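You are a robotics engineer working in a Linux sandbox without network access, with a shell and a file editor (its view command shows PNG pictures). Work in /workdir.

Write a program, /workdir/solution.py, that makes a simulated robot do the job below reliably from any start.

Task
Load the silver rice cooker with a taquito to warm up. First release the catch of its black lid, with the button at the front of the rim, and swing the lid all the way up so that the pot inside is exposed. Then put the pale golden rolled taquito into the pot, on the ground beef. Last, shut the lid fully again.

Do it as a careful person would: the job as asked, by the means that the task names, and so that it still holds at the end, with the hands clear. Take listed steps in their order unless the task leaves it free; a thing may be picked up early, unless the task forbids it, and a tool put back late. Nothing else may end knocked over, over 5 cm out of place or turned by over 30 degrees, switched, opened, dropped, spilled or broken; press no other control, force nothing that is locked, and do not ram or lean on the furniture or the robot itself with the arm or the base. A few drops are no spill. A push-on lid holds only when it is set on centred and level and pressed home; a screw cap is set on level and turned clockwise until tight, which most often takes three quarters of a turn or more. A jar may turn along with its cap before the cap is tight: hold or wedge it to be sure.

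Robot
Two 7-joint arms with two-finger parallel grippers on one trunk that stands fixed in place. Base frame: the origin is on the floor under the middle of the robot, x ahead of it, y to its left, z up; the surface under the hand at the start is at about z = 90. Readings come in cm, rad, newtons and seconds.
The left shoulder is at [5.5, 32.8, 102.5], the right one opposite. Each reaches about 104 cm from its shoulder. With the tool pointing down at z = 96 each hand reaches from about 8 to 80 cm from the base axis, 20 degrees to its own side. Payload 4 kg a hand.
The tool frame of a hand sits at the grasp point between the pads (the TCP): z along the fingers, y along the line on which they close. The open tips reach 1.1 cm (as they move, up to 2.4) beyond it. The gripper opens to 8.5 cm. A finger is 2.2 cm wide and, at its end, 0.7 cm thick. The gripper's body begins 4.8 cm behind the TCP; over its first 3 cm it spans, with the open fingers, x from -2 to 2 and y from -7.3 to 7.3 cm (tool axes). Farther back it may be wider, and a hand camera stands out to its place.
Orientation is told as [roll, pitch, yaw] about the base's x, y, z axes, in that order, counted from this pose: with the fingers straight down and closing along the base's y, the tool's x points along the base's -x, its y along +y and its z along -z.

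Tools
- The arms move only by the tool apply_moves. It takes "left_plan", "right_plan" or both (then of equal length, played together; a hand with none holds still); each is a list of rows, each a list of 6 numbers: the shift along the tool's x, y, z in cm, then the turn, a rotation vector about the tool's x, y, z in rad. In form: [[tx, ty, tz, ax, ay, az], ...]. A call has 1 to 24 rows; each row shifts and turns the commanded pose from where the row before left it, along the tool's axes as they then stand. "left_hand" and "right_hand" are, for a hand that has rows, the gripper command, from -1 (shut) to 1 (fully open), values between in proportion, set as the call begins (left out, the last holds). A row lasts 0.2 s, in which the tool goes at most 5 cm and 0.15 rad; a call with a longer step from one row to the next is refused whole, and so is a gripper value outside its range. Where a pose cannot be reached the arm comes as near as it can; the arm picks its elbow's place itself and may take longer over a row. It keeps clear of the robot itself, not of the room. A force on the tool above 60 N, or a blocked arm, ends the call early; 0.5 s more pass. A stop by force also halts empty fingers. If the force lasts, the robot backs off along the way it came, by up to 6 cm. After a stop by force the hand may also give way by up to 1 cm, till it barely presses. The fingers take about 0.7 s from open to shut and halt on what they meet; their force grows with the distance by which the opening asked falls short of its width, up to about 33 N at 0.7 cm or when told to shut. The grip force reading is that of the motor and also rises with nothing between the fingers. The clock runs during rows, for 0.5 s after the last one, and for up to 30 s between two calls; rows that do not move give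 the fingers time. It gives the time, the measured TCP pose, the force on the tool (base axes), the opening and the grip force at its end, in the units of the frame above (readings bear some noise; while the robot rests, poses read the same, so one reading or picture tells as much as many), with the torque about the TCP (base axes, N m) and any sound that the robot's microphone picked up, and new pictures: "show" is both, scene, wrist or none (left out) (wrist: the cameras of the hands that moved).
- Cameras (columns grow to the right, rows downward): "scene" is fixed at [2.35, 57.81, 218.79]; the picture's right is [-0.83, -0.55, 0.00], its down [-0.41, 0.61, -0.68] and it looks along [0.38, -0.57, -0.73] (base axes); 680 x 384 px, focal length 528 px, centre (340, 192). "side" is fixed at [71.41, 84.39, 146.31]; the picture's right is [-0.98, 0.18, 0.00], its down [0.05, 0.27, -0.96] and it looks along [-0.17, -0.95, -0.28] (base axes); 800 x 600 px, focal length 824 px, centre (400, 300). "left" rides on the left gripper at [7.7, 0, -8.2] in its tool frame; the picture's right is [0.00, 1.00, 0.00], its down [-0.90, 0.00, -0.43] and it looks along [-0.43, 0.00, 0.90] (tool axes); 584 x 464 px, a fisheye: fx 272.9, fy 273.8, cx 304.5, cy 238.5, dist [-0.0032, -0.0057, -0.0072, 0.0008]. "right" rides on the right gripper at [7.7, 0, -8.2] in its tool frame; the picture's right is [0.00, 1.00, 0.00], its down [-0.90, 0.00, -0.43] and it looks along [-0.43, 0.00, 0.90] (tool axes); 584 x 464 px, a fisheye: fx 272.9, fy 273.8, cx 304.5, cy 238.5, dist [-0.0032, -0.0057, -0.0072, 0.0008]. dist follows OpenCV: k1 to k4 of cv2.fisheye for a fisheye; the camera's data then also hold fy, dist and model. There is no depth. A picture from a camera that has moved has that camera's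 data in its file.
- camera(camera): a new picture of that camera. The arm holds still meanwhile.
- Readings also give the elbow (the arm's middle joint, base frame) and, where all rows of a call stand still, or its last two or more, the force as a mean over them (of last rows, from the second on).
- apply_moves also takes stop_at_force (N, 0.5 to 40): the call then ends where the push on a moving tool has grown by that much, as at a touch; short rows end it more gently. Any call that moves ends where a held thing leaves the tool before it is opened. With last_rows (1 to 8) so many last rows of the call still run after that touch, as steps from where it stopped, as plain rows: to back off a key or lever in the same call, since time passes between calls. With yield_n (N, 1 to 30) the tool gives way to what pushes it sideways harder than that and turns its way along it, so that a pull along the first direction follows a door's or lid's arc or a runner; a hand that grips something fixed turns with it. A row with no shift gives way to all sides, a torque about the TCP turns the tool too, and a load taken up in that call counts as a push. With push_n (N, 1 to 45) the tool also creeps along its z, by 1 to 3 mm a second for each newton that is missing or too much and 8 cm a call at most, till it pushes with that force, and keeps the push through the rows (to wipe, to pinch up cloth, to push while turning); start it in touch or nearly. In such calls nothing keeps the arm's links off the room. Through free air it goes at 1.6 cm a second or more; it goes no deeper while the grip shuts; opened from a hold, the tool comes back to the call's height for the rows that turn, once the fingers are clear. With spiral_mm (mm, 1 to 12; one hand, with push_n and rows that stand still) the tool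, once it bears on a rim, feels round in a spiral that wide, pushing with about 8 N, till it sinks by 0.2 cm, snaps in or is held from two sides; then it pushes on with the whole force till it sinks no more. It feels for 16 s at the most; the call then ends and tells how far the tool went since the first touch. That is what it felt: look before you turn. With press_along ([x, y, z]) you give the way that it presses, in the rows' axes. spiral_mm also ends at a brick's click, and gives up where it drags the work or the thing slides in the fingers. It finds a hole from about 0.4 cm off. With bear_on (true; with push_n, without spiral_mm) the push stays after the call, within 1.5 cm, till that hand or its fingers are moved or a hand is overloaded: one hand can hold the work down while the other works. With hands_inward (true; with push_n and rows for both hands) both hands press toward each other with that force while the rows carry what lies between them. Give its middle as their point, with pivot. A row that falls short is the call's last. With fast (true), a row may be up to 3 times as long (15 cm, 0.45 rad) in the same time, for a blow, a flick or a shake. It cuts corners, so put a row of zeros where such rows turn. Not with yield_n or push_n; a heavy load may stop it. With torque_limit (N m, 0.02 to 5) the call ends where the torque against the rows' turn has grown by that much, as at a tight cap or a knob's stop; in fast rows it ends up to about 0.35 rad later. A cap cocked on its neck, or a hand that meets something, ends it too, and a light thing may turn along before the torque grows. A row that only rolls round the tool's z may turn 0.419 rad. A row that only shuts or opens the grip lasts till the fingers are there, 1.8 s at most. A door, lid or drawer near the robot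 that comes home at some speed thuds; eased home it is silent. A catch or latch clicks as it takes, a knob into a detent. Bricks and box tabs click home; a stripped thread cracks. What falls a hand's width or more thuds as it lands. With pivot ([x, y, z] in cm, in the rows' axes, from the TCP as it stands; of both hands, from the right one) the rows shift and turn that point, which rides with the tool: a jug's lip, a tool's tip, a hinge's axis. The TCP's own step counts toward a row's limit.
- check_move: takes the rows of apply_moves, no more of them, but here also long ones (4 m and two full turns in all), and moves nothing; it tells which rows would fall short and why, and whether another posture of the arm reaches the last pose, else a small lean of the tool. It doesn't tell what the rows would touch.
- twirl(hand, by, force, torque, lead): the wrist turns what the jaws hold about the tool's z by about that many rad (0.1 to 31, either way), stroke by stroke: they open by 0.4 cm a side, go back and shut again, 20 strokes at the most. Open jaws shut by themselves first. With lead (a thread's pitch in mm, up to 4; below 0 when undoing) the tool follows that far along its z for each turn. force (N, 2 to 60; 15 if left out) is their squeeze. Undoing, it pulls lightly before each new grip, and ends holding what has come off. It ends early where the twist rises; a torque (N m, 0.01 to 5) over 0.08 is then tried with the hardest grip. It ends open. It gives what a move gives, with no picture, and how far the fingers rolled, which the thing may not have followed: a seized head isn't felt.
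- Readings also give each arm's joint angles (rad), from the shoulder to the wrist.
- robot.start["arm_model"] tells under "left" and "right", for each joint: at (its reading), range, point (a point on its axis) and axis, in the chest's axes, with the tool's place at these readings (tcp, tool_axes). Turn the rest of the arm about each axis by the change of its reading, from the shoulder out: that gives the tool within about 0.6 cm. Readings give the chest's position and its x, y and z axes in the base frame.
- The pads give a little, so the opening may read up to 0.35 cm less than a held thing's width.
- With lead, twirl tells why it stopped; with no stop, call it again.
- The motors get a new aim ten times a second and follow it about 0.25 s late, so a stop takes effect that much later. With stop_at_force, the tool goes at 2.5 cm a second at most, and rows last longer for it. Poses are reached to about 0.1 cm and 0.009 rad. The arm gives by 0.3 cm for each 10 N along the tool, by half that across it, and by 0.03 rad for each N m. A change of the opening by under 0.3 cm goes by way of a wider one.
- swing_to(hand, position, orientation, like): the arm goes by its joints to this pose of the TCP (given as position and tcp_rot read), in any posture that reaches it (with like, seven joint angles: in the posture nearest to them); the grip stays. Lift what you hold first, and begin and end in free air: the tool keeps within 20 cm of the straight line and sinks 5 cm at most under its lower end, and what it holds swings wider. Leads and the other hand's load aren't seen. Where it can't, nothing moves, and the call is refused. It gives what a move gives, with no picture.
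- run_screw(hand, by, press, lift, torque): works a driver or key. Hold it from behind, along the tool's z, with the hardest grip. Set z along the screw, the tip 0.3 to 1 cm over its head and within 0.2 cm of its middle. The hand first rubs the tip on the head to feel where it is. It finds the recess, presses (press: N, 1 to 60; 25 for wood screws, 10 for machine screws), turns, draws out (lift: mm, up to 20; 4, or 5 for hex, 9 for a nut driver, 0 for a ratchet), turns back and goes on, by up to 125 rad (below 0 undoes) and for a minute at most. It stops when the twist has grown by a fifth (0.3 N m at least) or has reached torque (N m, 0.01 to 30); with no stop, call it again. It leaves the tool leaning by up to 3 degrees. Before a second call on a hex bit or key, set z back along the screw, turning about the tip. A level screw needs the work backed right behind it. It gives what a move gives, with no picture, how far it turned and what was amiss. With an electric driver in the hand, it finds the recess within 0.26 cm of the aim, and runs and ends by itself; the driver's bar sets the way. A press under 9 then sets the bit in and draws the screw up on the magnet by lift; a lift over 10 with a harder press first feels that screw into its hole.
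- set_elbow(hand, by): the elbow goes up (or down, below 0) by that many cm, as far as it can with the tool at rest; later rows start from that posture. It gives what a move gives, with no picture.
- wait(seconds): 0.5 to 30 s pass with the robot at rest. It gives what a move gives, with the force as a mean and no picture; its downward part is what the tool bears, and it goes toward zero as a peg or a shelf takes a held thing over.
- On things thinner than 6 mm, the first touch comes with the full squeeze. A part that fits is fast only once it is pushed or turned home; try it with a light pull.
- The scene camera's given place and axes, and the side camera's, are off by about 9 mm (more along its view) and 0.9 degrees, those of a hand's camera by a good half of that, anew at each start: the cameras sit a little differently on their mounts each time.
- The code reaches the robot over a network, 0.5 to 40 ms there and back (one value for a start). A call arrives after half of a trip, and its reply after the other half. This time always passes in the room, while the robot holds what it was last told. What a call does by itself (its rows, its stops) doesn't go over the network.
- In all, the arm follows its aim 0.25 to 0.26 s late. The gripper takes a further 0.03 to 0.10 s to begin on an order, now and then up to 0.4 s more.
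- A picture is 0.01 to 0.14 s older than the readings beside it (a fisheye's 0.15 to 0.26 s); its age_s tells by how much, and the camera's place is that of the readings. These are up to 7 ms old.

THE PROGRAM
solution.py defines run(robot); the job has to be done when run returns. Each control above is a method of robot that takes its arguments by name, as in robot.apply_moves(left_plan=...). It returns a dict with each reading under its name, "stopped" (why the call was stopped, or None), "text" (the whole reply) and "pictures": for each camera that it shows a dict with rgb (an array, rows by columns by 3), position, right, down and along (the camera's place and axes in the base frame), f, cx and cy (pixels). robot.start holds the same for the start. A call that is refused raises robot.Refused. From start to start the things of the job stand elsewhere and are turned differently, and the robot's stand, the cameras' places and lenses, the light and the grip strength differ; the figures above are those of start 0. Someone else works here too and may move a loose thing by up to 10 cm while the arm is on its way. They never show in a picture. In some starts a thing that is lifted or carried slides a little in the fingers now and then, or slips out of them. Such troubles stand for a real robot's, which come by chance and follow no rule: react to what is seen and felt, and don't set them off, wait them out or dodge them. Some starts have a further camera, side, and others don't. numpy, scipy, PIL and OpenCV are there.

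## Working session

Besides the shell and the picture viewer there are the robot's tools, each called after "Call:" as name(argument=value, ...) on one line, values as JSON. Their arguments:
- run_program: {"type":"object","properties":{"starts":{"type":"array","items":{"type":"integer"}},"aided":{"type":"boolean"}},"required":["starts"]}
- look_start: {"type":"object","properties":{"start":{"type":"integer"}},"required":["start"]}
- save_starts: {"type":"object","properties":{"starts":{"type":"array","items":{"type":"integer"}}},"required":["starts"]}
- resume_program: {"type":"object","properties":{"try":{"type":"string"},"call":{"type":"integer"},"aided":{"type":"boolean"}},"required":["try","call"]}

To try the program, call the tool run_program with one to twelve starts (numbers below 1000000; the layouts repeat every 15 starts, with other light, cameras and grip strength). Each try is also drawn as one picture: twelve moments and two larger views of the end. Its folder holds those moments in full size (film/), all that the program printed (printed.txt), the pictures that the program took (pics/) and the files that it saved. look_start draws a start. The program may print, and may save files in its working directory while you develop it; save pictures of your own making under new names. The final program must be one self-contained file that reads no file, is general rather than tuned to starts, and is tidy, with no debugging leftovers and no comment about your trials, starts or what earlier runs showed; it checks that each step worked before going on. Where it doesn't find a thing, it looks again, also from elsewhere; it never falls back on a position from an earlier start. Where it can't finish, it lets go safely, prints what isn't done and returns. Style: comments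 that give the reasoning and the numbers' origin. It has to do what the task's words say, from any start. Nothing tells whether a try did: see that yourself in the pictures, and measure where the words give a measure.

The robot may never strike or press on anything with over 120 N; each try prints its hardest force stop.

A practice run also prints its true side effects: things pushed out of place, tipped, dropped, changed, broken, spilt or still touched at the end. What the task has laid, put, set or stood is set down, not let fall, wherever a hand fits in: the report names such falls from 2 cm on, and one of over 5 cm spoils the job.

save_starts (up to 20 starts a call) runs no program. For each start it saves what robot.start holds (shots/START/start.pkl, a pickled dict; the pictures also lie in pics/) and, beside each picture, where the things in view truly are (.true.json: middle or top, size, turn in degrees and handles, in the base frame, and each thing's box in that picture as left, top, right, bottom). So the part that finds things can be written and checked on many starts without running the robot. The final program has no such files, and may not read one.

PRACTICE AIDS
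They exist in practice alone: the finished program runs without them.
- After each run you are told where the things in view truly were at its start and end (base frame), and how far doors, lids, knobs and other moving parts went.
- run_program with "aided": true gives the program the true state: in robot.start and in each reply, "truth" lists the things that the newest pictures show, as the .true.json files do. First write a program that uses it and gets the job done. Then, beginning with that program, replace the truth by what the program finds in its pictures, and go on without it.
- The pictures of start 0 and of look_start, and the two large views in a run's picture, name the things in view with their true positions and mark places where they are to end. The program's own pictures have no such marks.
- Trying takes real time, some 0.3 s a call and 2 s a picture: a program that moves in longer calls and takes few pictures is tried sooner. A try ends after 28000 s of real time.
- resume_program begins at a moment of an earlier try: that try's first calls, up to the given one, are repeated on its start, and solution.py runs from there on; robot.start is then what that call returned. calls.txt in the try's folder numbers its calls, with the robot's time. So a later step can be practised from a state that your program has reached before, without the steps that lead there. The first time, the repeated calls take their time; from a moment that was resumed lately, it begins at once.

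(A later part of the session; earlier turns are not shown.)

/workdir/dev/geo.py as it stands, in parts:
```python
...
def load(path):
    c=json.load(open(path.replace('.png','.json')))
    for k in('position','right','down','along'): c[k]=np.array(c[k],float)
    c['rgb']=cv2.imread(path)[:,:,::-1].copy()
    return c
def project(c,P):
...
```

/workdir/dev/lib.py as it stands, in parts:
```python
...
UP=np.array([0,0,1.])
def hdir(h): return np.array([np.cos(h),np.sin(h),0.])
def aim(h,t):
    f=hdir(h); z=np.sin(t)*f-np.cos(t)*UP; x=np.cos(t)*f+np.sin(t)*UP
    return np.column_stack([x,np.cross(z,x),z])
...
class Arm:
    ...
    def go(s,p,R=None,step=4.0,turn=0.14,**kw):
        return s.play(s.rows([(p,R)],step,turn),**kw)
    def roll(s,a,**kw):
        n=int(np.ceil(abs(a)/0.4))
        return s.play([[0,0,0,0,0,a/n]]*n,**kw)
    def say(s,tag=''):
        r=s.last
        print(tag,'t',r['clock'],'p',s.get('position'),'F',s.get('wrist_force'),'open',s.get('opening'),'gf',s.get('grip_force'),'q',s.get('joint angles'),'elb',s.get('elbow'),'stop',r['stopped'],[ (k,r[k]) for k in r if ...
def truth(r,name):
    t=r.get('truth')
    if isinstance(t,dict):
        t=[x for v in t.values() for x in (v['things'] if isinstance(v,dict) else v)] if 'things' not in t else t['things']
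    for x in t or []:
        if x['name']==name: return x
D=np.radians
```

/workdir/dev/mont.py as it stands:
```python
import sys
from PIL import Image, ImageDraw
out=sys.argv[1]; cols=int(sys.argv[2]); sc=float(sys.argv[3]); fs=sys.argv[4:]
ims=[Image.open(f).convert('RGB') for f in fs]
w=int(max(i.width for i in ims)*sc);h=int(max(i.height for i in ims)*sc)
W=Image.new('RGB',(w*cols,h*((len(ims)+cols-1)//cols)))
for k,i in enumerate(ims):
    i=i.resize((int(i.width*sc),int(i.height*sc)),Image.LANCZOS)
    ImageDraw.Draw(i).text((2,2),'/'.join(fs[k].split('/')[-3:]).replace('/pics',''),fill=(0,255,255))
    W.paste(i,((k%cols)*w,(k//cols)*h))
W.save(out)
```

View /workdir/m0.png

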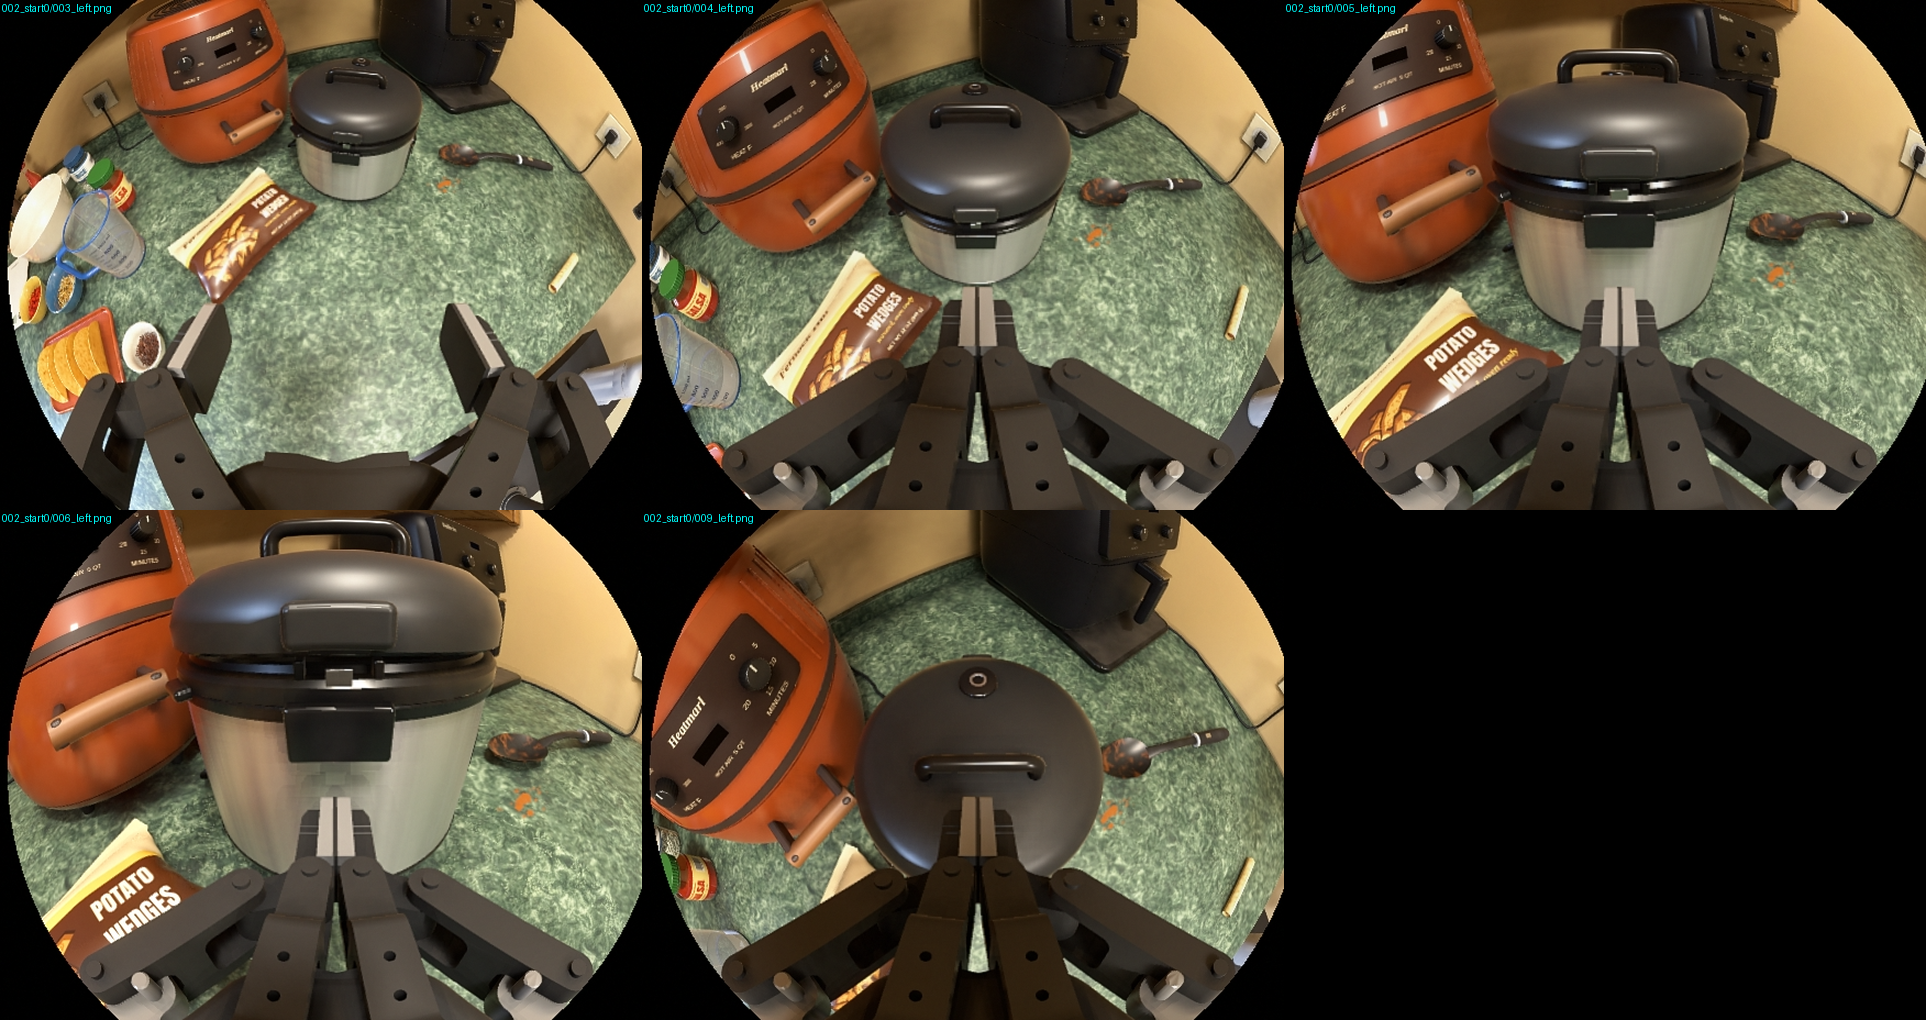

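```bash
cd /workdir; P=runs/003_start0/pics; python3 dev/mont.py m0.png 2 1.2 $P/005_left.png $P/022_left.png $P/022_scene.png $P/024_side.png
```

```text
(no output)
```

View /workdir/m0.png

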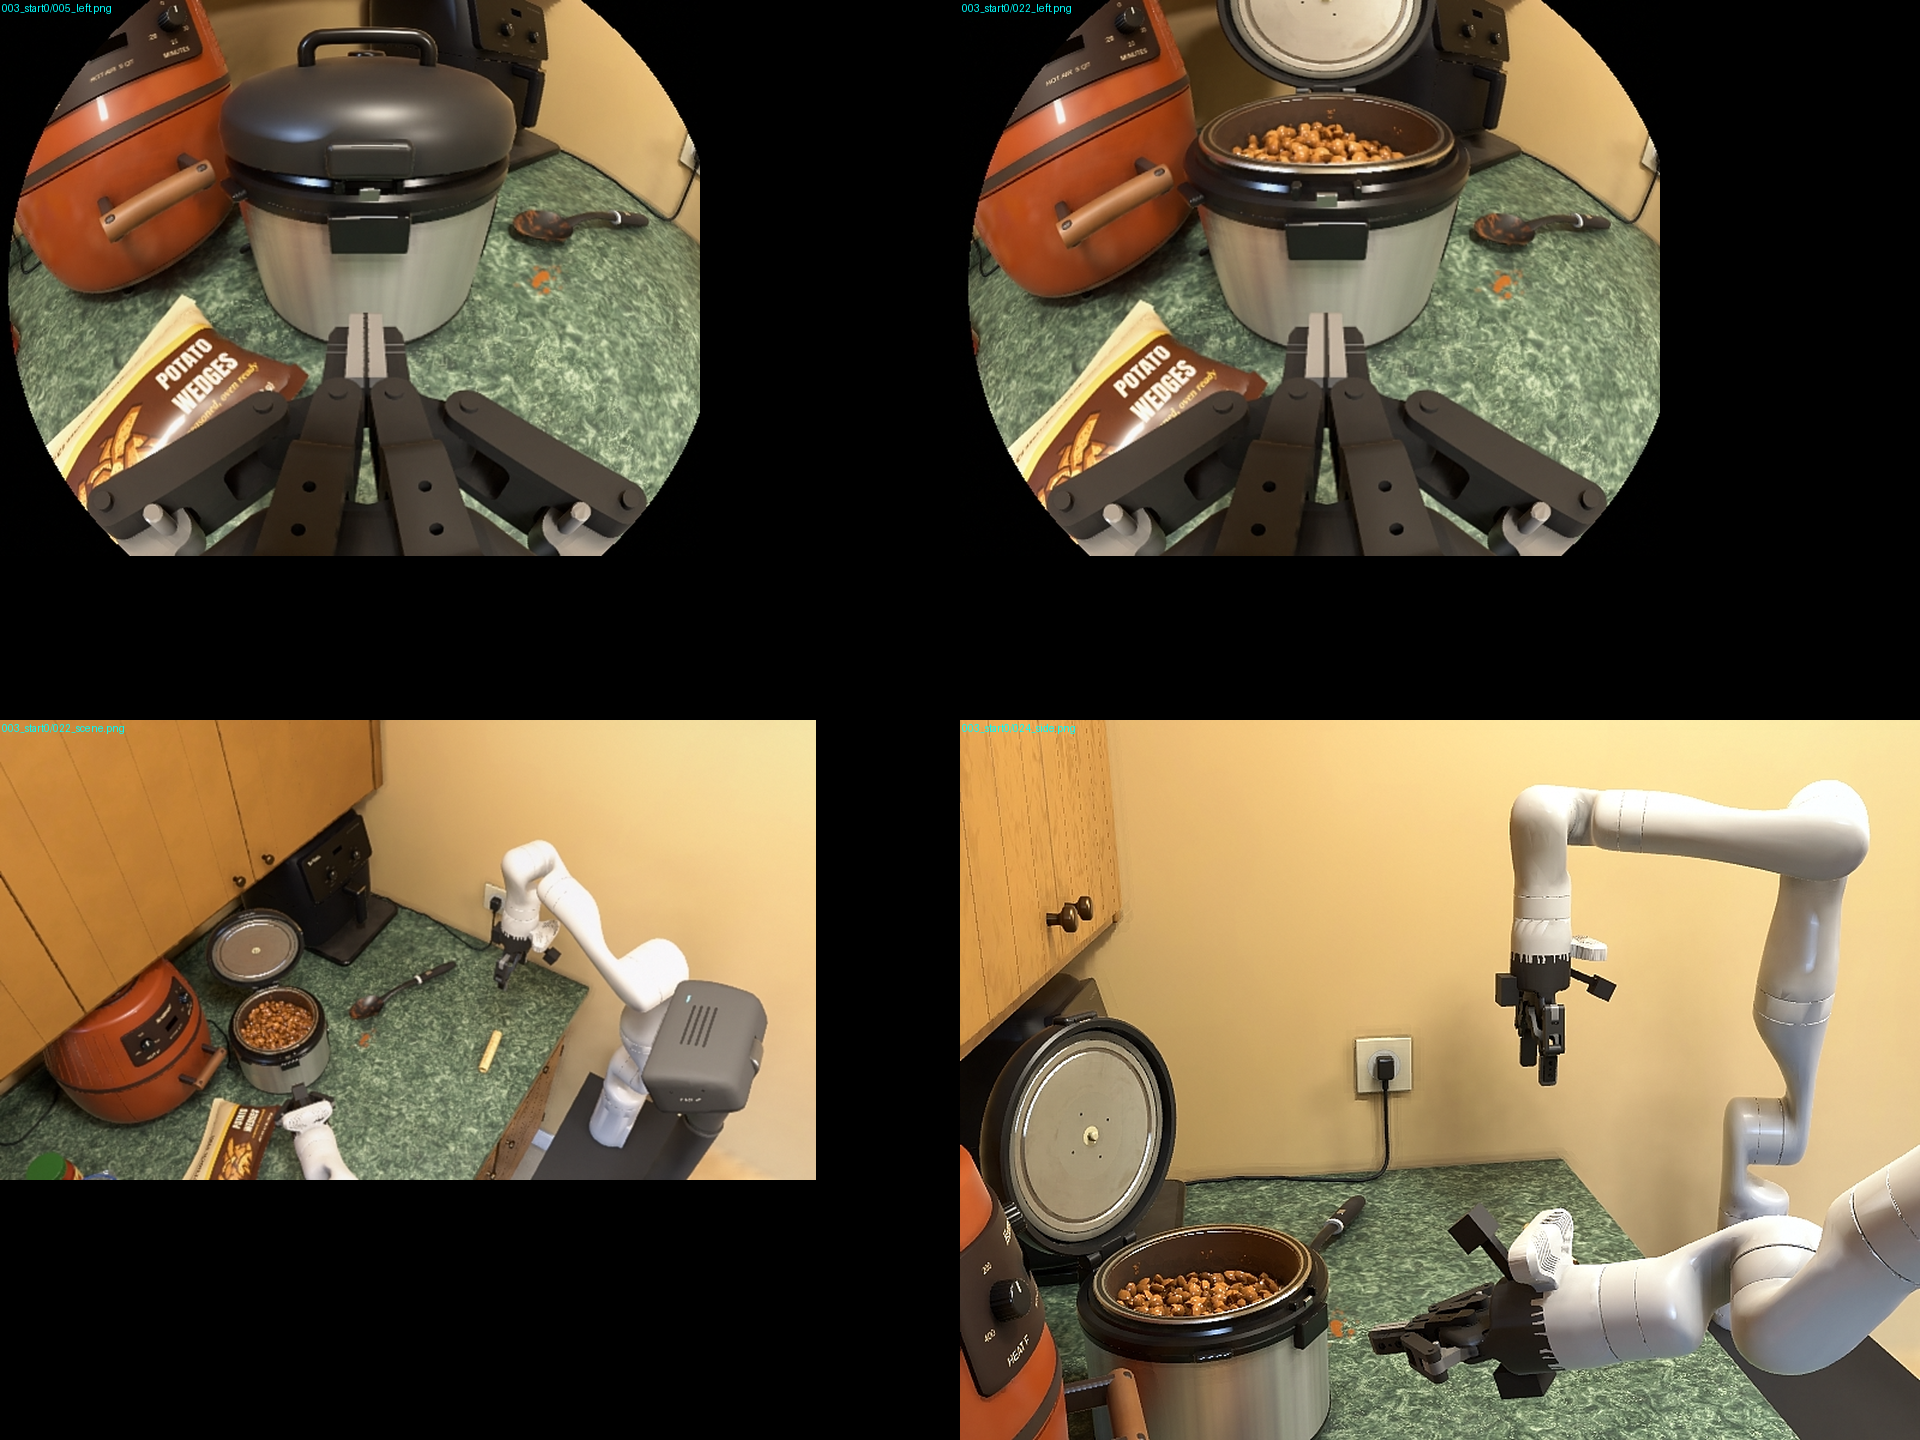

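```bash
cd /workdir; cat > dev/e3.py <<'E'
def run(robot):
    L=Arm(robot,'left')
    lid=truth(robot.start,'rice cooker lid'); piv=np.array(lid['pivot'])
    h=D(-34.8); f=hdir(h); C=piv-f*10.8; C[2]=0
    B=piv-f*22.4; B[2]=102.8
    L.go(L.p+[0,0,8])
    L.roll(D(200))
    L.go([42,22,125],aim(D(-25),D(50)),grip=-1)
    R=aim(h,D(70)); z=R[:,2]
    L.go(B-f*6-z*2.4-UP*1,R); L.say()
    L.go(B-f*2-z*2.4-UP*1,R); L.say()
    r=L.go(L.p+f*3,step=0.3,stop_at_force=7); L.say('press %.2f'%((L.p+z*2.4-B)@f)); print(r['text']); print(r.keys())
    L.go(L.p-f*6,show='wrist'); L.say(); print(truth(L.last,'rice cooker lid'))
    L.go(C-f*20+UP*114,aim(h,D(65)),show='wrist'); L.say();print(truth(L.last,'rice cooker lid'))
    L.go(C-f*10+UP*114,aim(h,D(45)),show='wrist'); L.say()
    L.go(C-f*4+UP*113,aim(h,D(33)),show='wrist'); L.say()
    print(L.last['truth'])
    L.go(C+UP*109,aim(h,D(33)),show='wrist'); L.say()
    r=robot.camera(camera='side')
    for dx,dy in[(0,0),(-2,0),(0,3),(0,-3),(2,0)]:
        q=C+f*dx+np.cross(UP,f)*dy
        L.go(q+UP*107.5,aim(h,D(33)))
        L.go(q+UP*100,step=0.3,stop_at_force=3); L.say('probe')
        if dx==0 and dy==0: robot.camera(camera='side');robot.camera(camera='left')
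        L.go(q+UP*107.5,aim(h,D(33)))
    L.go(C+UP*113,aim(h,D(33)),show='wrist'); L.say()
    L.go(C-f*25+UP*120,aim(h,D(50)),show='wrist'); L.say()
E
cat dev/lib.py dev/e3.py > solution.py
```

```text
(no output)
```

Call:
run_program(starts=[0], aided=true)

```text
start 0: the program ran to its end; ended at 56 s after 31 calls; force stops 0; side effects: none; picture: runs/004_start0/film.png
truly, at the start (base frame, cm): rice cooker lid middle [77.6, 1.7, 108.1], turned to 1.2 degrees (shut 0.0, open 91.0); taquito middle [37.0, -26.6, 90.9], turned -80.0 degrees; black air fryer plug middle [54.0, -58.8, 106.2], turned -180.0 degrees; small bowl middle [57.0, 49.5, 92.0], turned -90.0 degrees; cooking spoon middle [65.5, -31.5, 91.5], turned 68.0 degrees; packet drawer middle [44.6, -38.9, 74.2], slid to 0.0 (shut 0.0, open 34.0); potato wedge bag middle [70.8, 27.1, 92.0]; lid release button middle [68.5, 8.0, 102.8], slid to -0.0 (shut 0.0, open 0.4); taco shell middle [60.2, 62.3, 93.2], turned 4.0 degrees
truly, at the end (base frame, cm): rice cooker lid middle [88.5, -5.7, 116.6], turned to 91.0 degrees (shut 0.0, open 91.0); taquito middle [37.0, -26.6, 90.9], turned -80.0 degrees; inner pot middle [77.5, 1.8, 99.8], turned -124.0 degrees; lid release button middle [68.5, 8.0, 102.8], slid to -0.0 (shut 0.0, open 0.4); black air fryer plug middle [54.0, -58.8, 106.2], turned -180.0 degrees; orange air fryer heat dial middle [87.4, 25.8, 116.7], turned to 0.0 degrees (shut 0.0, open 240.0); potato wedge bag middle [70.8, 27.1, 92.0]; orange air fryer timer dial middle [90.3, 13.4, 116.7], turned to 0.0 degrees (shut 0.0, open 240.0); cooking spoon middle [65.5, -31.5, 91.5], turned 68.0 degrees; rice cooker middle [78.0, 1.4, 98.2], turned -124.0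 degrees; packet drawer middle [44.6, -38.9, 74.2], slid to 0.0 (shut 0.0, open 34.0); orange air fryer basket middle [97.5, 21.6, 100.2], turned -77.0 degrees; small bowl middle [57.0, 49.5, 92.0], turned -90.0 degrees
truly, parts that move: rice cooker lid turns from 0 (shut) to 91 (open) degrees: 1.2 at the start, 1.2 to 91 on the way, 91 at the end; packet drawer slides from 0 (shut) to 340 (open) mm: 0 at the start, 0 to 0 on the way, 0 at the end; lid release button slides from 0 (shut) to 4 (open) mm: -0 at the start, -0 to 2.9 on the way, -0 at the end; orange air fryer timer dial turns from 0 (shut) to 240 (open) degrees: 0 at the start, 0 to 0 on the way, 0 at the end; orange air fryer heat dial turns from 0 (shut) to 240 (open) degrees: 0 at the start, 0 to 0 on the way, 0 at the end; black air fryer heat dial turns from 0 (shut) to 240 (open) degrees: 0 at the start, 0 to 0 on the way, 0 at the end
1.6}, {'name': 'packet drawer', 'centre': [44.6, -38.9, 74.2], 'handles': [[25.8, -38.9, 76.5]], 'moves': 'slides', 'axis': [-1.0, 0.0, 0.0], 'now': 0.0, 'shut_open': [0.0, 34.0]}, {'name': 'black air fryer heat dial', 'centre': [91.1, -36.8, 114.9], 'handles': [[91.0, -36.8, 114.9]], 'moves': 'turns', 'axis': [0.97, 0.0, -0.23], 'pivot': [91.8, -36.8, 114.7], 'now': 0.0, 'shut_open': [0.0, 240.0]}]
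 t 18.9 p [77.63, 1.8, 109.03] F [-0.2, -0.4, -0.2] open 0.0 gf 26.2 q [0.216, 0.85, -0.483, 0.637, 0.293, 1.134, 0.119] elb [36.82, 26.7, 130.56] stop None []
probe t 25.2 p [77.61, 1.71, 101.85] F [0.3, -0.2, 1.9] open 0.0 gf 26.5 q [0.183, 0.855, -0.468, 0.864, 0.297, 0.911, 0.093] elb [37.17, 27.79, 129.97] stop stopped in row 21 (left hand): the force on the tool changed by as much as was asked; the commanded pose now lies on the row's line, as far along as the tool got []
probe t 32.2 p [76.05, 3.02, 101.98] F [0.2, -0.7, 2.0] open 0.0 gf 26.5 q [0.154, 0.801, -0.464, 0.965, 0.276, 0.867, 0.096] elb [35.68, 29.27, 131.93] stop stopped in row 20 (left hand): the force on the tool changed by as much as was asked; the commanded pose now lies on the row's line, as far along as the tool got []
probe t 38.6 p [79.47, 4.25, 103.04] F [1.1, 0.0, 1.0] open 0.0 gf 26.7 q [0.152, 0.876, -0.459, 0.78, 0.255, 0.969, 0.169] elb [37.6, 28.76, 129.82] stop stopped in row 17 (left hand): the force on the tool changed by as much as was asked; the commanded pose now lies on the row's line, as far along as the tool got []
probe t 44.6 p [75.89, -0.56, 102.93] F [-0.4, -0.1, 0.6] open 0.0 gf 26.2 q [0.243, 0.82, -0.417, 0.883, 0.272, 0.911, 0.059] elb [35.95, 26.23, 131.49] stop stopped in row 19 (left hand): the force on the tool changed by as much as was asked; the commanded pose now lies on the row's line, as far along as the tool got []
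probe t 52.1 p [79.27, 0.62, 100.73] F [-0.8, 0.5, 1.3] open 0.0 gf 26.4 q [0.227, 0.908, -0.408, 0.777, 0.251, 0.927, 0.117] elb [38.33, 26.42, 128.68] stop stopped in row 24 (left hand): the force on the tool changed by as much as was asked; the commanded pose now lies on the row's line, as far along as the tool got []
 t 54.3 p [77.59, 1.69, 113.09] F [0.1, -0.8, 1.1] open 0.0 gf 26.6 q [0.271, 0.871, -0.407, 0.435, 0.227, 1.295, 0.162] elb [36.69, 24.85, 129.73] stop None []
 t 56.5 p [56.87, 15.95, 119.93] F [0.9, 0.4, -0.2] open 0.0 gf 26.7 q [-0.581, 0.037, -0.716, 1.695, -0.543, 0.681, 0.768] elb [6.42, 34.02, 144.59] stop None []
```

```bash
cd /workdir; cut -c1-330 runs/004_start0/printed.txt | head -42; grep -o "{'name': 'inner pot[^}]*}" runs/004_start0/printed.txt; grep -o "{'name': '[^']*'" runs/004_start0/printed.txt | sort -u;  P=runs/004_start0/pics; ls $P; python3 dev/mont.py m0.png 3 1.1 $(ls $P/0*_left.png | tail -n +2); python3 dev/mont.py m1.png 2 1.2 $(ls $P/0*_side.png | tail -n +2)
```

```text
 t 9.5 p [61.38, 13.03, 102.64] F [0.4, 0.1, 0.0] open 0.0 gf 27.0 q [-0.602, 0.661, -1.004, 2.222, 0.129, -0.593, 0.51] elb [26.5, 48.31, 136.11] stop None []
 t 10.2 p [64.61, 10.83, 102.52] F [-0.1, 1.5, -0.1] open 0.0 gf 26.2 q [-0.501, 0.693, -0.951, 2.108, 0.096, -0.541, 0.529] elb [28.76, 46.66, 135.19] stop None []
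press 0.00 t 12.5 p [66.31, 9.75, 102.54] F [-2.7, 0.7, 0.0] open 0.0 gf 23.0 q [-0.452, 0.707, -0.923, 2.049, 0.079, -0.515, 0.534] elb [29.9, 45.38, 134.96] stop stopped in row 9 (left hand): the force on the tool changed by as much as was asked; the commanded pose now lies on the row's line, as far along as the tool got []
clock: 12.5
left_position: [66.31, 9.75, 102.54]
left_tcp_rot: [0.0, 1.218, 2.533]
left_wrist_force: [-2.7, 0.7, 0.0]
left_torque: [0.01, 0.02, 0.02]
left_opening: 0.0
left_grip_force: 23.0
left_joint angles: [-0.452, 0.707, -0.923, 2.049, 0.079, -0.515, 0.534]
left_elbow: [29.9, 45.38, 134.96]
right_position: [37.32, -33.55, 112.93]
right_tcp_rot: [0.002, 0.0, 0.0]
right_wrist_force: [-0.4, -0.3, 0.3]
right_torque: [-0.01, 0.01, 0.03]
right_opening: 8.5
right_grip_force: 0.1
right_joint angles: [-1.881, -0.312, -1.396, 1.569, -0.311, 1.627, -2.665]
right_elbow: [8.92, -19.98, 142.13]
left joints allow a turn about the tool's z of: [6.109, -6.109]
chest position: [-0.0, 0.02, 102.49]
chest axes: [[1.0, 0.0, 0.0001], [0.0, 1.0, 0.0], [-0.0001, 0.0, 1.0]]
heard: click
stopped in row 9 (left hand): the force on the tool changed by as much as was asked; the commanded pose now lies on the row's line, as far along as the tool got
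dict_keys(['stopped', 'text', 'clock', 'left_position', 'left_tcp_rot', 'left_wrist_force', 'left_torque', 'left_opening', 'left_grip_force', 'left_joint angles', 'left_elbow', 'right_position', 'right_tcp_rot', 'right_wrist_force', 'right_torque', 'right_opening', 'right_grip_force', 'right_joint angles', 'right_elbow', "left j
 t 13.4 p [61.39, 13.24, 102.44] F [0.3, 0.6, -0.1] open 0.0 gf 26.5 q [-0.607, 0.66, -0.997, 2.218, 0.155, -0.581, 0.492] elb [26.22, 48.29, 136.05] stop None []
{'name': 'rice cooker lid', 'centre': [88.5, -5.7, 116.6], 'handles': [[91.9, -8.1, 118.5]], 'moves': 'turns', 'axis': [0.57, 0.82, 0.0], 'pivot': [86.5, -4.4, 105.7], 'now': 91.0, 'shut_open': [0.0, 91.0]}
 t 14.7 p [61.02, 13.29, 113.93] F [0.6, 0.0, 0.1] open 0.0 gf 26.8 q [-0.876, 0.41, -1.302, 1.983, 0.129, -0.049, 0.311] elb [15.68, 46.22, 141.31] stop None []
{'name': 'rice cooker lid', 'centre': [88.5, -5.7, 116.6], 'handles': [[91.9, -8.1, 118.5]], 'moves': 'turns', 'axis': [0.57, 0.82, 0.0], 'pivot': [86.5, -4.4, 105.7], 'now': 91.0, 'shut_open': [0.0, 91.0]}
 t 16.0 p [69.58, 7.35, 114.18] F [0.2, 0.3, 0.4] open 0.0 gf 26.4 q [-0.136, 0.489, -0.691, 1.314, 0.218, 0.663, 0.122] elb [24.65, 36.37, 139.75] stop None []
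 t 17.8 p [74.57, 4.22, 113.04] F [0.0, -0.4, -0.6] open 0.0 gf 26.2 q [0.155, 0.731, -0.511, 0.747, 0.272, 1.145, 0.117] elb [33.78, 29.36, 133.76] stop None []
[{'name': 'rice cooker lid', 'centre': [88.5, -5.7, 116.6], 'handles': [[91.9, -8.1, 118.5]], 'moves': 'turns', 'axis': [0.57, 0.82, 0.0], 'pivot': [86.5, -4.4, 105.7], 'now': 91.0, 'shut_open': [0.0, 91.0]}, {'name': 'taquito', 'centre': [37.0, -26.6, 90.9], 'size': [11.6, 2.0, 1.8], 'yaw': -80.0, 'tilt': 0, 'foot_top_z': [90.0
 t 18.9 p [77.63, 1.8, 109.03] F [-0.2, -0.4, -0.2] open 0.0 gf 26.2 q [0.216, 0.85, -0.483, 0.637, 0.293, 1.134, 0.119] elb [36.82, 26.7, 130.56] stop None []
probe t 25.2 p [77.61, 1.71, 101.85] F [0.3, -0.2, 1.9] open 0.0 gf 26.5 q [0.183, 0.855, -0.468, 0.864, 0.297, 0.911, 0.093] elb [37.17, 27.79, 129.97] stop stopped in row 21 (left hand): the force on the tool changed by as much as was asked; the commanded pose now lies on the row's line, as far along as the tool got []
probe t 32.2 p [76.05, 3.02, 101.98] F [0.2, -0.7, 2.0] open 0.0 gf 26.5 q [0.154, 0.801, -0.464, 0.965, 0.276, 0.867, 0.096] elb [35.68, 29.27, 131.93] stop stopped in row 20 (left hand): the force on the tool changed by as much as was asked; the commanded pose now lies on the row's line, as far along as the tool got []
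probe t 38.6 p [79.47, 4.25, 103.04] F [1.1, 0.0, 1.0] open 0.0 gf 26.7 q [0.152, 0.876, -0.459, 0.78, 0.255, 0.969, 0.169] elb [37.6, 28.76, 129.82] stop stopped in row 17 (left hand): the force on the tool changed by as much as was asked; the commanded pose now lies on the row's line, as far along as the tool got []
probe t 44.6 p [75.89, -0.56, 102.93] F [-0.4, -0.1, 0.6] open 0.0 gf 26.2 q [0.243, 0.82, -0.417, 0.883, 0.272, 0.911, 0.059] elb [35.95, 26.23, 131.49] stop stopped in row 19 (left hand): the force on the tool changed by as much as was asked; the commanded pose now lies on the row's line, as far along as the tool got []
probe t 52.1 p [79.27, 0.62, 100.73] F [-0.8, 0.5, 1.3] open 0.0 gf 26.4 q [0.227, 0.908, -0.408, 0.777, 0.251, 0.927, 0.117] elb [38.33, 26.42, 128.68] stop stopped in row 24 (left hand): the force on the tool changed by as much as was asked; the commanded pose now lies on the row's line, as far along as the tool got []
 t 54.3 p [77.59, 1.69, 113.09] F [0.1, -0.8, 1.1] open 0.0 gf 26.6 q [0.271, 0.871, -0.407, 0.435, 0.227, 1.295, 0.162] elb [36.69, 24.85, 129.73] stop None []
 t 56.5 p [56.87, 15.95, 119.93] F [0.9, 0.4, -0.2] open 0.0 gf 26.7 q [-0.581, 0.037, -0.716, 1.695, -0.543, 0.681, 0.768] elb [6.42, 34.02, 144.59] stop None []
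{'name': 'inner pot', 'centre': [77.5, 1.8, 99.8], 'size': [18.8, 18.8, 12.4], 'yaw': -124.0, 'tilt': 0, 'foot_top_z': [93.6, 105.9]}
{'name': 'black air fryer heat dial'
{'name': 'black air fryer plug'
{'name': 'cooking spoon'
{'name': 'inner pot'
{'name': 'lid release button'
{'name': 'orange air fryer basket'
{'name': 'orange air fryer heat dial'
{'name': 'orange air fryer timer dial'
{'name': 'orange air fryer'
{'name': 'packet drawer'
{'name': 'potato wedge bag'
{'name': 'rice cooker cord'
{'name': 'rice cooker lid'
{'name': 'rice cooker'
{'name': 'taquito'
000_left.json
000_left.png
000_right.json
000_right.png
000_scene.json
000_scene.png
000_side.json
000_side.png
009_left.json
009_left.png
010_left.json
010_left.png
011_left.json
011_left.png
012_left.json
012_left.png
014_left.json
014_left.png
015_side.json
015_side.png
019_side.json
019_side.png
020_left.json
020_left.png
038_left.json
038_left.png
039_left.json
039_left.png
```

View /workdir/m0.png

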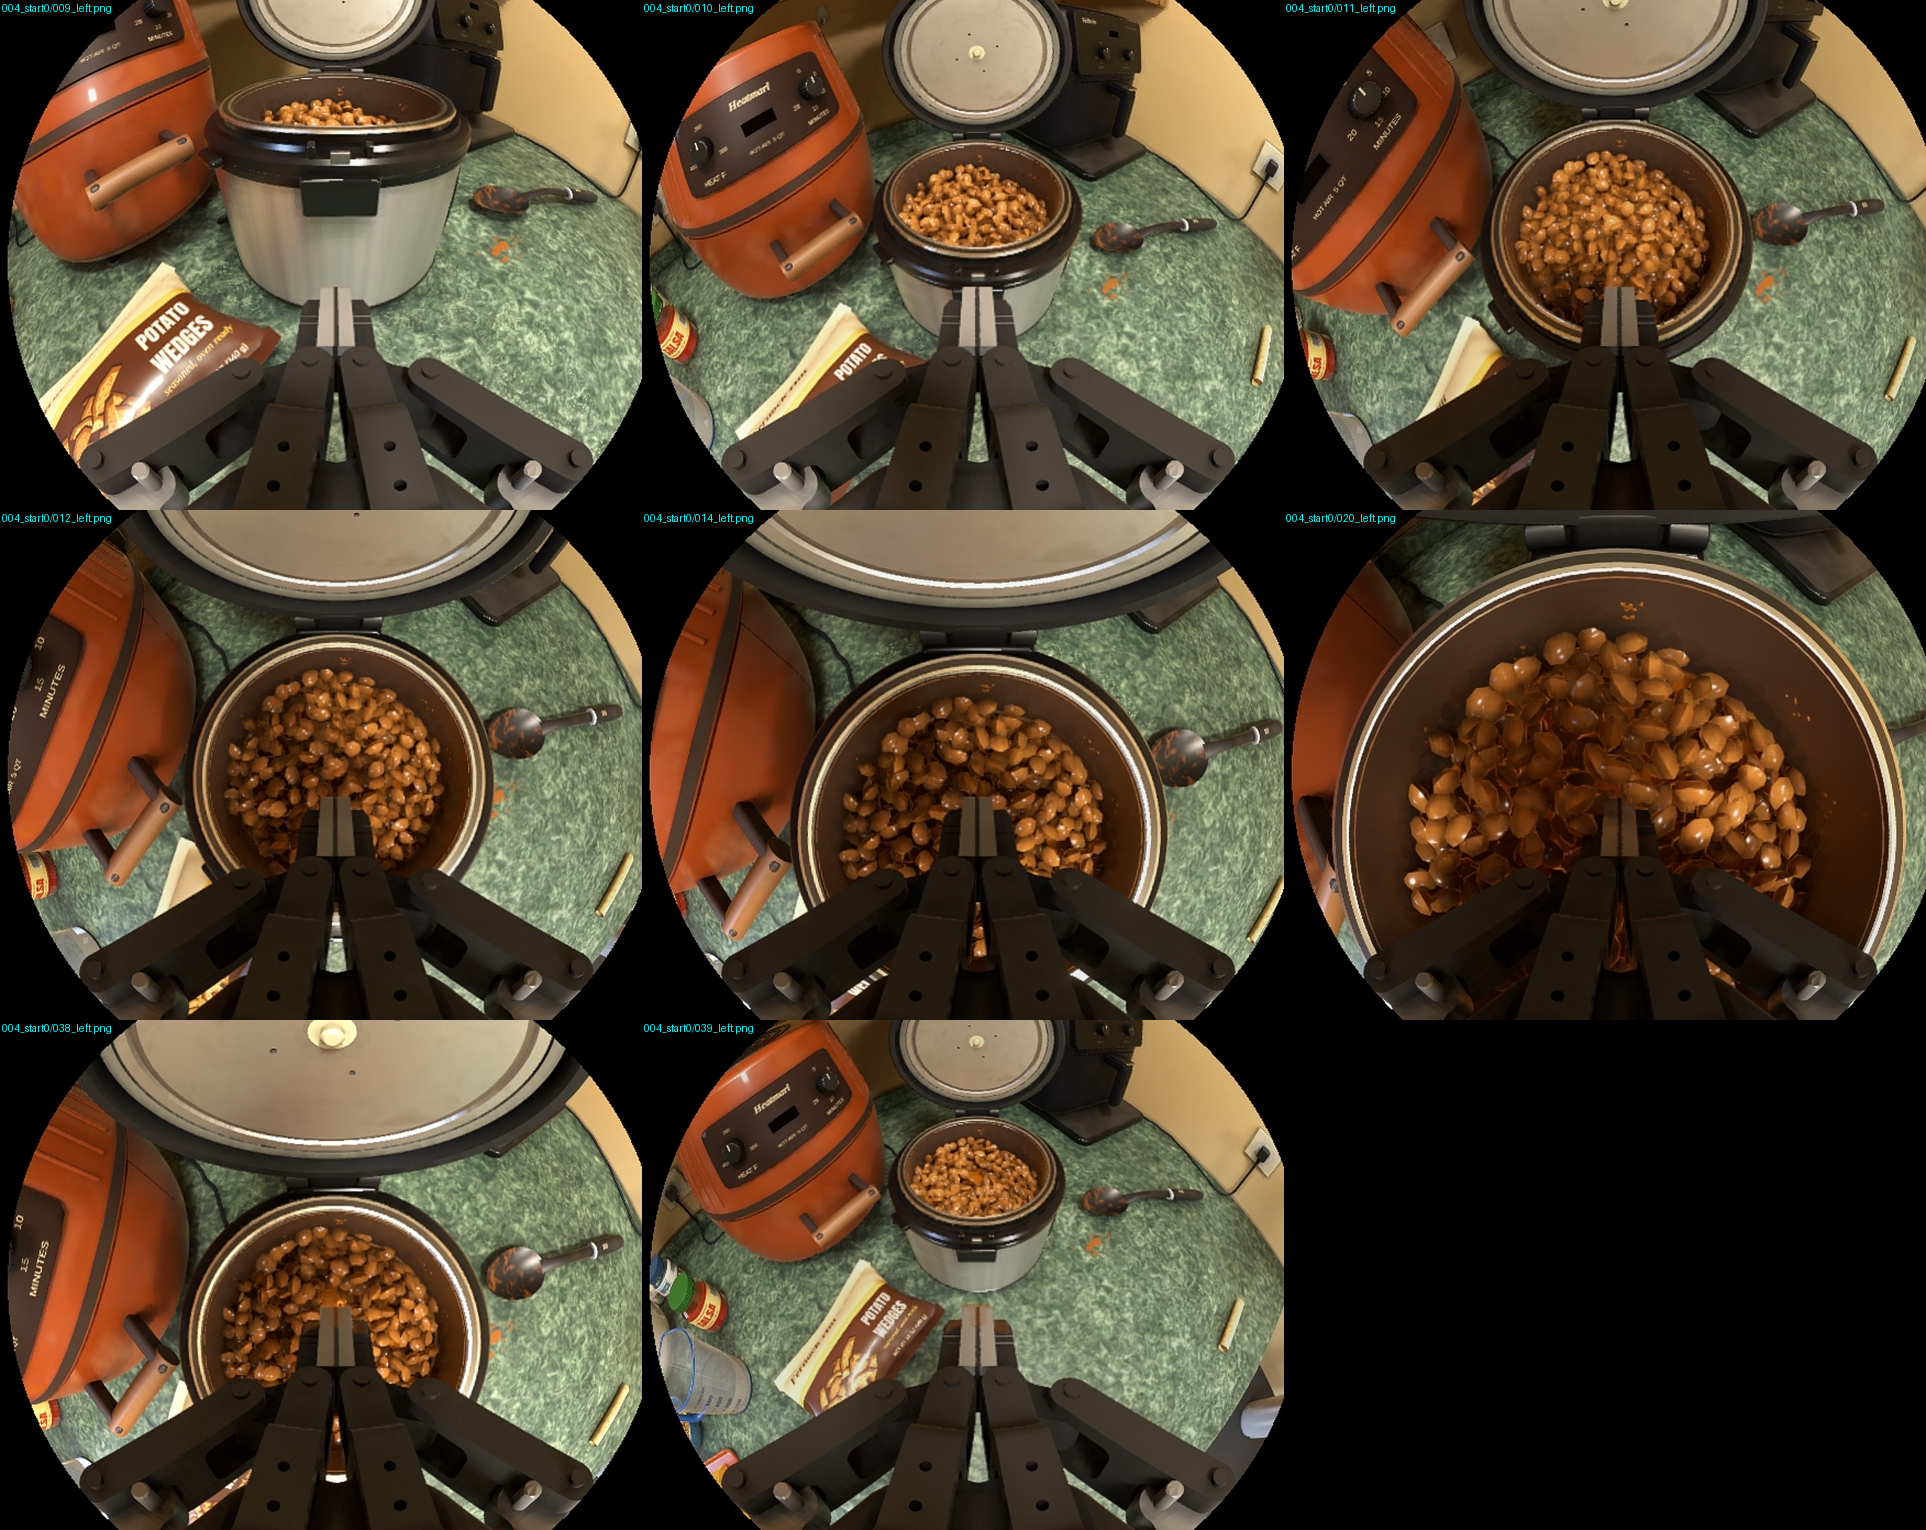

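View /workdir/m1.png

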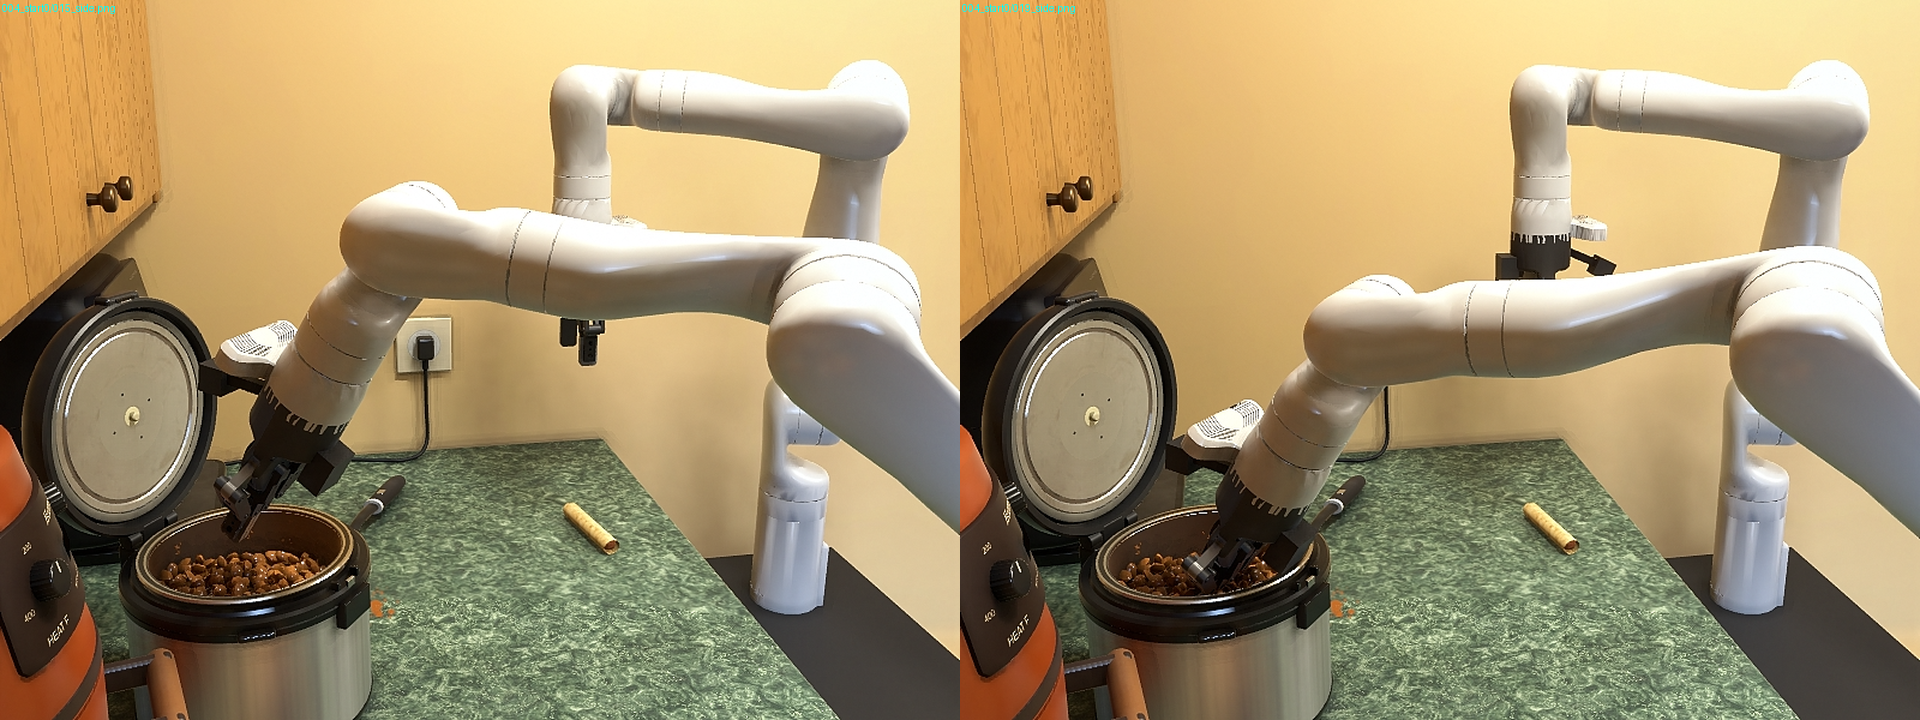

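```bash
cd /workdir/dev; cat > t2.py <<'E'
from geo import *
P='../runs/004_start0/pics/'
cs=[load(P+f'{n}_left.png') for n in('011','012','014')]
C=np.array([77.6,1.75])
g=np.arange(-7,7.01,0.1); X,Y=np.meshgrid(g,g)
def rect(c,z):
    uv=project(c,np.stack([X+C[0],Y+C[1],X*0+z],-1)).astype(np.float32)
    im=cv2.remap(c['rgb'],uv[...,0],uv[...,1],cv2.INTER_LINEAR)[...,0].astype(np.float32)
    im=np.log(im+10); return im-cv2.GaussianBlur(im,(0,0),6)
zs=np.arange(96,105,0.1); S=[]
for z in zs:
    a,b,c=[rect(c,z) for c in cs]
    B=lambda u:cv2.GaussianBlur(u,(0,0),5)
    S.append(B(a*b)/np.sqrt(B(a*a)*B(b*b))+B(c*b)/np.sqrt(B(c*c)*B(b*b)))
S=np.array(S); Z=zs[S.argmax(0)]; Z[S.max(0)<1.1]=np.nan
np.set_printoptions(linewidth=200,precision=1); print(Z[::10,::10]); print(np.nanpercentile(Z,[10,50,90]))
E
python3 t2.py
cat > kin.py <<'E'
import numpy as np,pickle
from scipy.spatial.transform import Rotation as Rot
st=pickle.load(open('/workdir/shots/0/start.pkl','rb')); M=st['arm_model']; CH=np.array([0,0,102.48])
def fk(side,q):
    m=M[side]; R=np.eye(3); t=np.zeros(3); pts=[];ax=[]
    for i in range(7):
        p=np.array(m['point'][i]);a=np.array(m['axis'][i]);a=a/np.linalg.norm(a)
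        pts.append(R@p+t+CH); ax.append(R@a)
        Ri=Rot.from_rotvec(a*(q[i]-m['at'][i])).as_matrix()
        t=R@(p-Ri@p)+t; R=R@Ri
    return R@np.array(m['tcp'])+t+CH, R@np.array(m['tool_axes']).T, np.array(pts), np.array(ax)
if __name__=='__main__':
    for q in ([0.216, 0.85, -0.483, 0.637, 0.293, 1.134, 0.119],[-0.452, 0.707, -0.923, 2.049, 0.079, -0.515, 0.534],[0]*7):
        p,R,pts,ax=fk('left',q); print(p.round(2),R.round(2),pts.round(1),ax.round(2),sep='\n')
    p,R,pts,ax=fk('right',[0]*7); print(p.round(2),R.round(2),pts.round(1),ax.round(2),sep='\n')
E
python3 kin.py
```

```text
[[101.3 101.8 102.4 102.2 101.9 102.2 102.5   nan   nan 101.9 102.  102.3 102.3 102.2 102.3]
 [101.8 102.1 102.4 102.4 102.2 101.6 102.5 102.2   nan 102.2 102.2   nan 102.5 102.7 103.3]
 [102.4 102.7 102.3 102.2 101.3 101.8 102.2 102.1   nan 102.4   nan   nan 103.3 103.7 103.6]
 [  nan 101.6   nan 102.2 101.5 102.  102.4   nan   nan 103.  103.1 103.1 103.  103.9 103.6]
 [  nan   nan   nan   nan 101.9   nan 102.7 103.1 103.5 103.3 102.9 102.6   nan   nan   nan]
 [  nan   nan   nan   nan   nan   nan 102.8 102.5   nan 103.3 102.7 102.6 102.9 102.9 103.2]
 [  nan   nan   nan   nan   nan   nan   nan   nan   nan   nan 102.6 102.8 102.6   nan 103.1]
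 [  nan   nan   nan   nan   nan   nan   nan   nan   nan 102.8 102.8 103.  102.7   nan   nan]
 [  nan   nan   nan   nan   nan   nan   nan   nan   nan 103.1 102.9 102.7 102.5 102.6 102.2]
 [  nan   nan   nan   nan   nan   nan   nan   nan   nan   nan 102.8   nan 103.  103.1   nan]
 [  nan   nan   nan   nan   nan   nan   nan   nan   nan   nan   nan 103.  102.7   nan   nan]
 [  nan   nan   nan   nan   nan   nan   nan   nan   nan   nan 103.2 103.2   nan   nan 103.3]
 [  nan   nan   nan   nan   nan   nan   nan   nan   nan   nan 103.5 103.5 103.2 103.  102.8]
 [  nan   nan   nan   nan   nan   nan   nan   nan   nan   nan   nan   nan   nan 102.8 102.6]
 [  nan   nan   nan   nan   nan   nan   nan   nan   nan   nan   nan   nan   nan 104.8 104.4]]
[102.  102.7 103.3]
[ 77.65   1.78 108.96]
[[ 0.69 -0.57  0.45]
 [-0.48 -0.82 -0.31]
 [ 0.54  0.   -0.84]]
[[  6.   33.   89.6]
 [  6.1  33.5 102.5]
 [ 21.7  30.8 116.4]
 [ 36.8  26.9 130.5]
 [ 54.6  16.5 133.5]
 [ 63.9  11.4 134.9]
 [ 71.3   6.2 120.9]]
[[ 0.    0.   -1.  ]
 [ 0.21  0.98  0.  ]
 [ 0.73 -0.16  0.66]
 [ 0.49  0.8  -0.35]
 [ 0.87 -0.47  0.13]
 [ 0.49  0.87 -0.07]
 [ 0.45 -0.31 -0.84]]
[ 66.3    9.77 102.54]
[[ 0.28 -0.57  0.77]
 [-0.2  -0.82 -0.54]
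 [ 0.94 -0.   -0.34]]
[[  6.   33.   89.6]
 [  5.8  33.5 102.5]
 [ 17.8  40.  118.5]
 [ 29.9  45.5 134.8]
 [ 38.2  32.7 120.6]
 [ 42.5  26.4 113.2]
 [ 55.4  17.4 107.4]]
[[ 0.    0.   -1.  ]
 [-0.44  0.9   0.  ]
 [ 0.58  0.28  0.76]
 [ 0.28  0.81 -0.52]
 [ 0.41 -0.59 -0.7 ]
 [ 0.35  0.81 -0.48]
 [ 0.77 -0.54 -0.34]]
[  6.02  32.86 206.94]
[[-1. -0.  0.]
 [ 0. -1. -0.]
 [ 0. -0.  1.]]
[[  6.   33.   89.6]
 [  6.   33.5 102.5]
 [  6.   34.2 123.5]
 [  6.   33.5 144.6]
 [  6.   32.9 165.4]
 [  6.   32.9 176. ]
 [  6.   32.9 192.7]]
[[ 0.  0. -1.]
 [ 0.  1.  0.]
 [ 0. -0.  1.]
 [ 0.  1.  0.]
 [ 0. -0.  1.]
 [ 0.  1.  0.]
 [ 0. -0.  1.]]
[  6.   -32.87 206.94]
[[-1. -0. -0.]
 [ 0. -1.  0.]
 [-0.  0.  1.]]
[[  6.  -33.   89.6]
 [  6.  -33.5 102.5]
 [  6.  -34.2 123.5]
 [  6.  -33.5 144.6]
 [  6.  -32.9 165.4]
 [  6.  -32.9 176. ]
 [  6.  -32.9 192.7]]
[[ 0.  0.  1.]
 [ 0.  1.  0.]
 [ 0. -0. -1.]
 [ 0.  1. -0.]
 [ 0.  0. -1.]
 [ 0.  1. -0.]
 [ 0. -0. -1.]]
```

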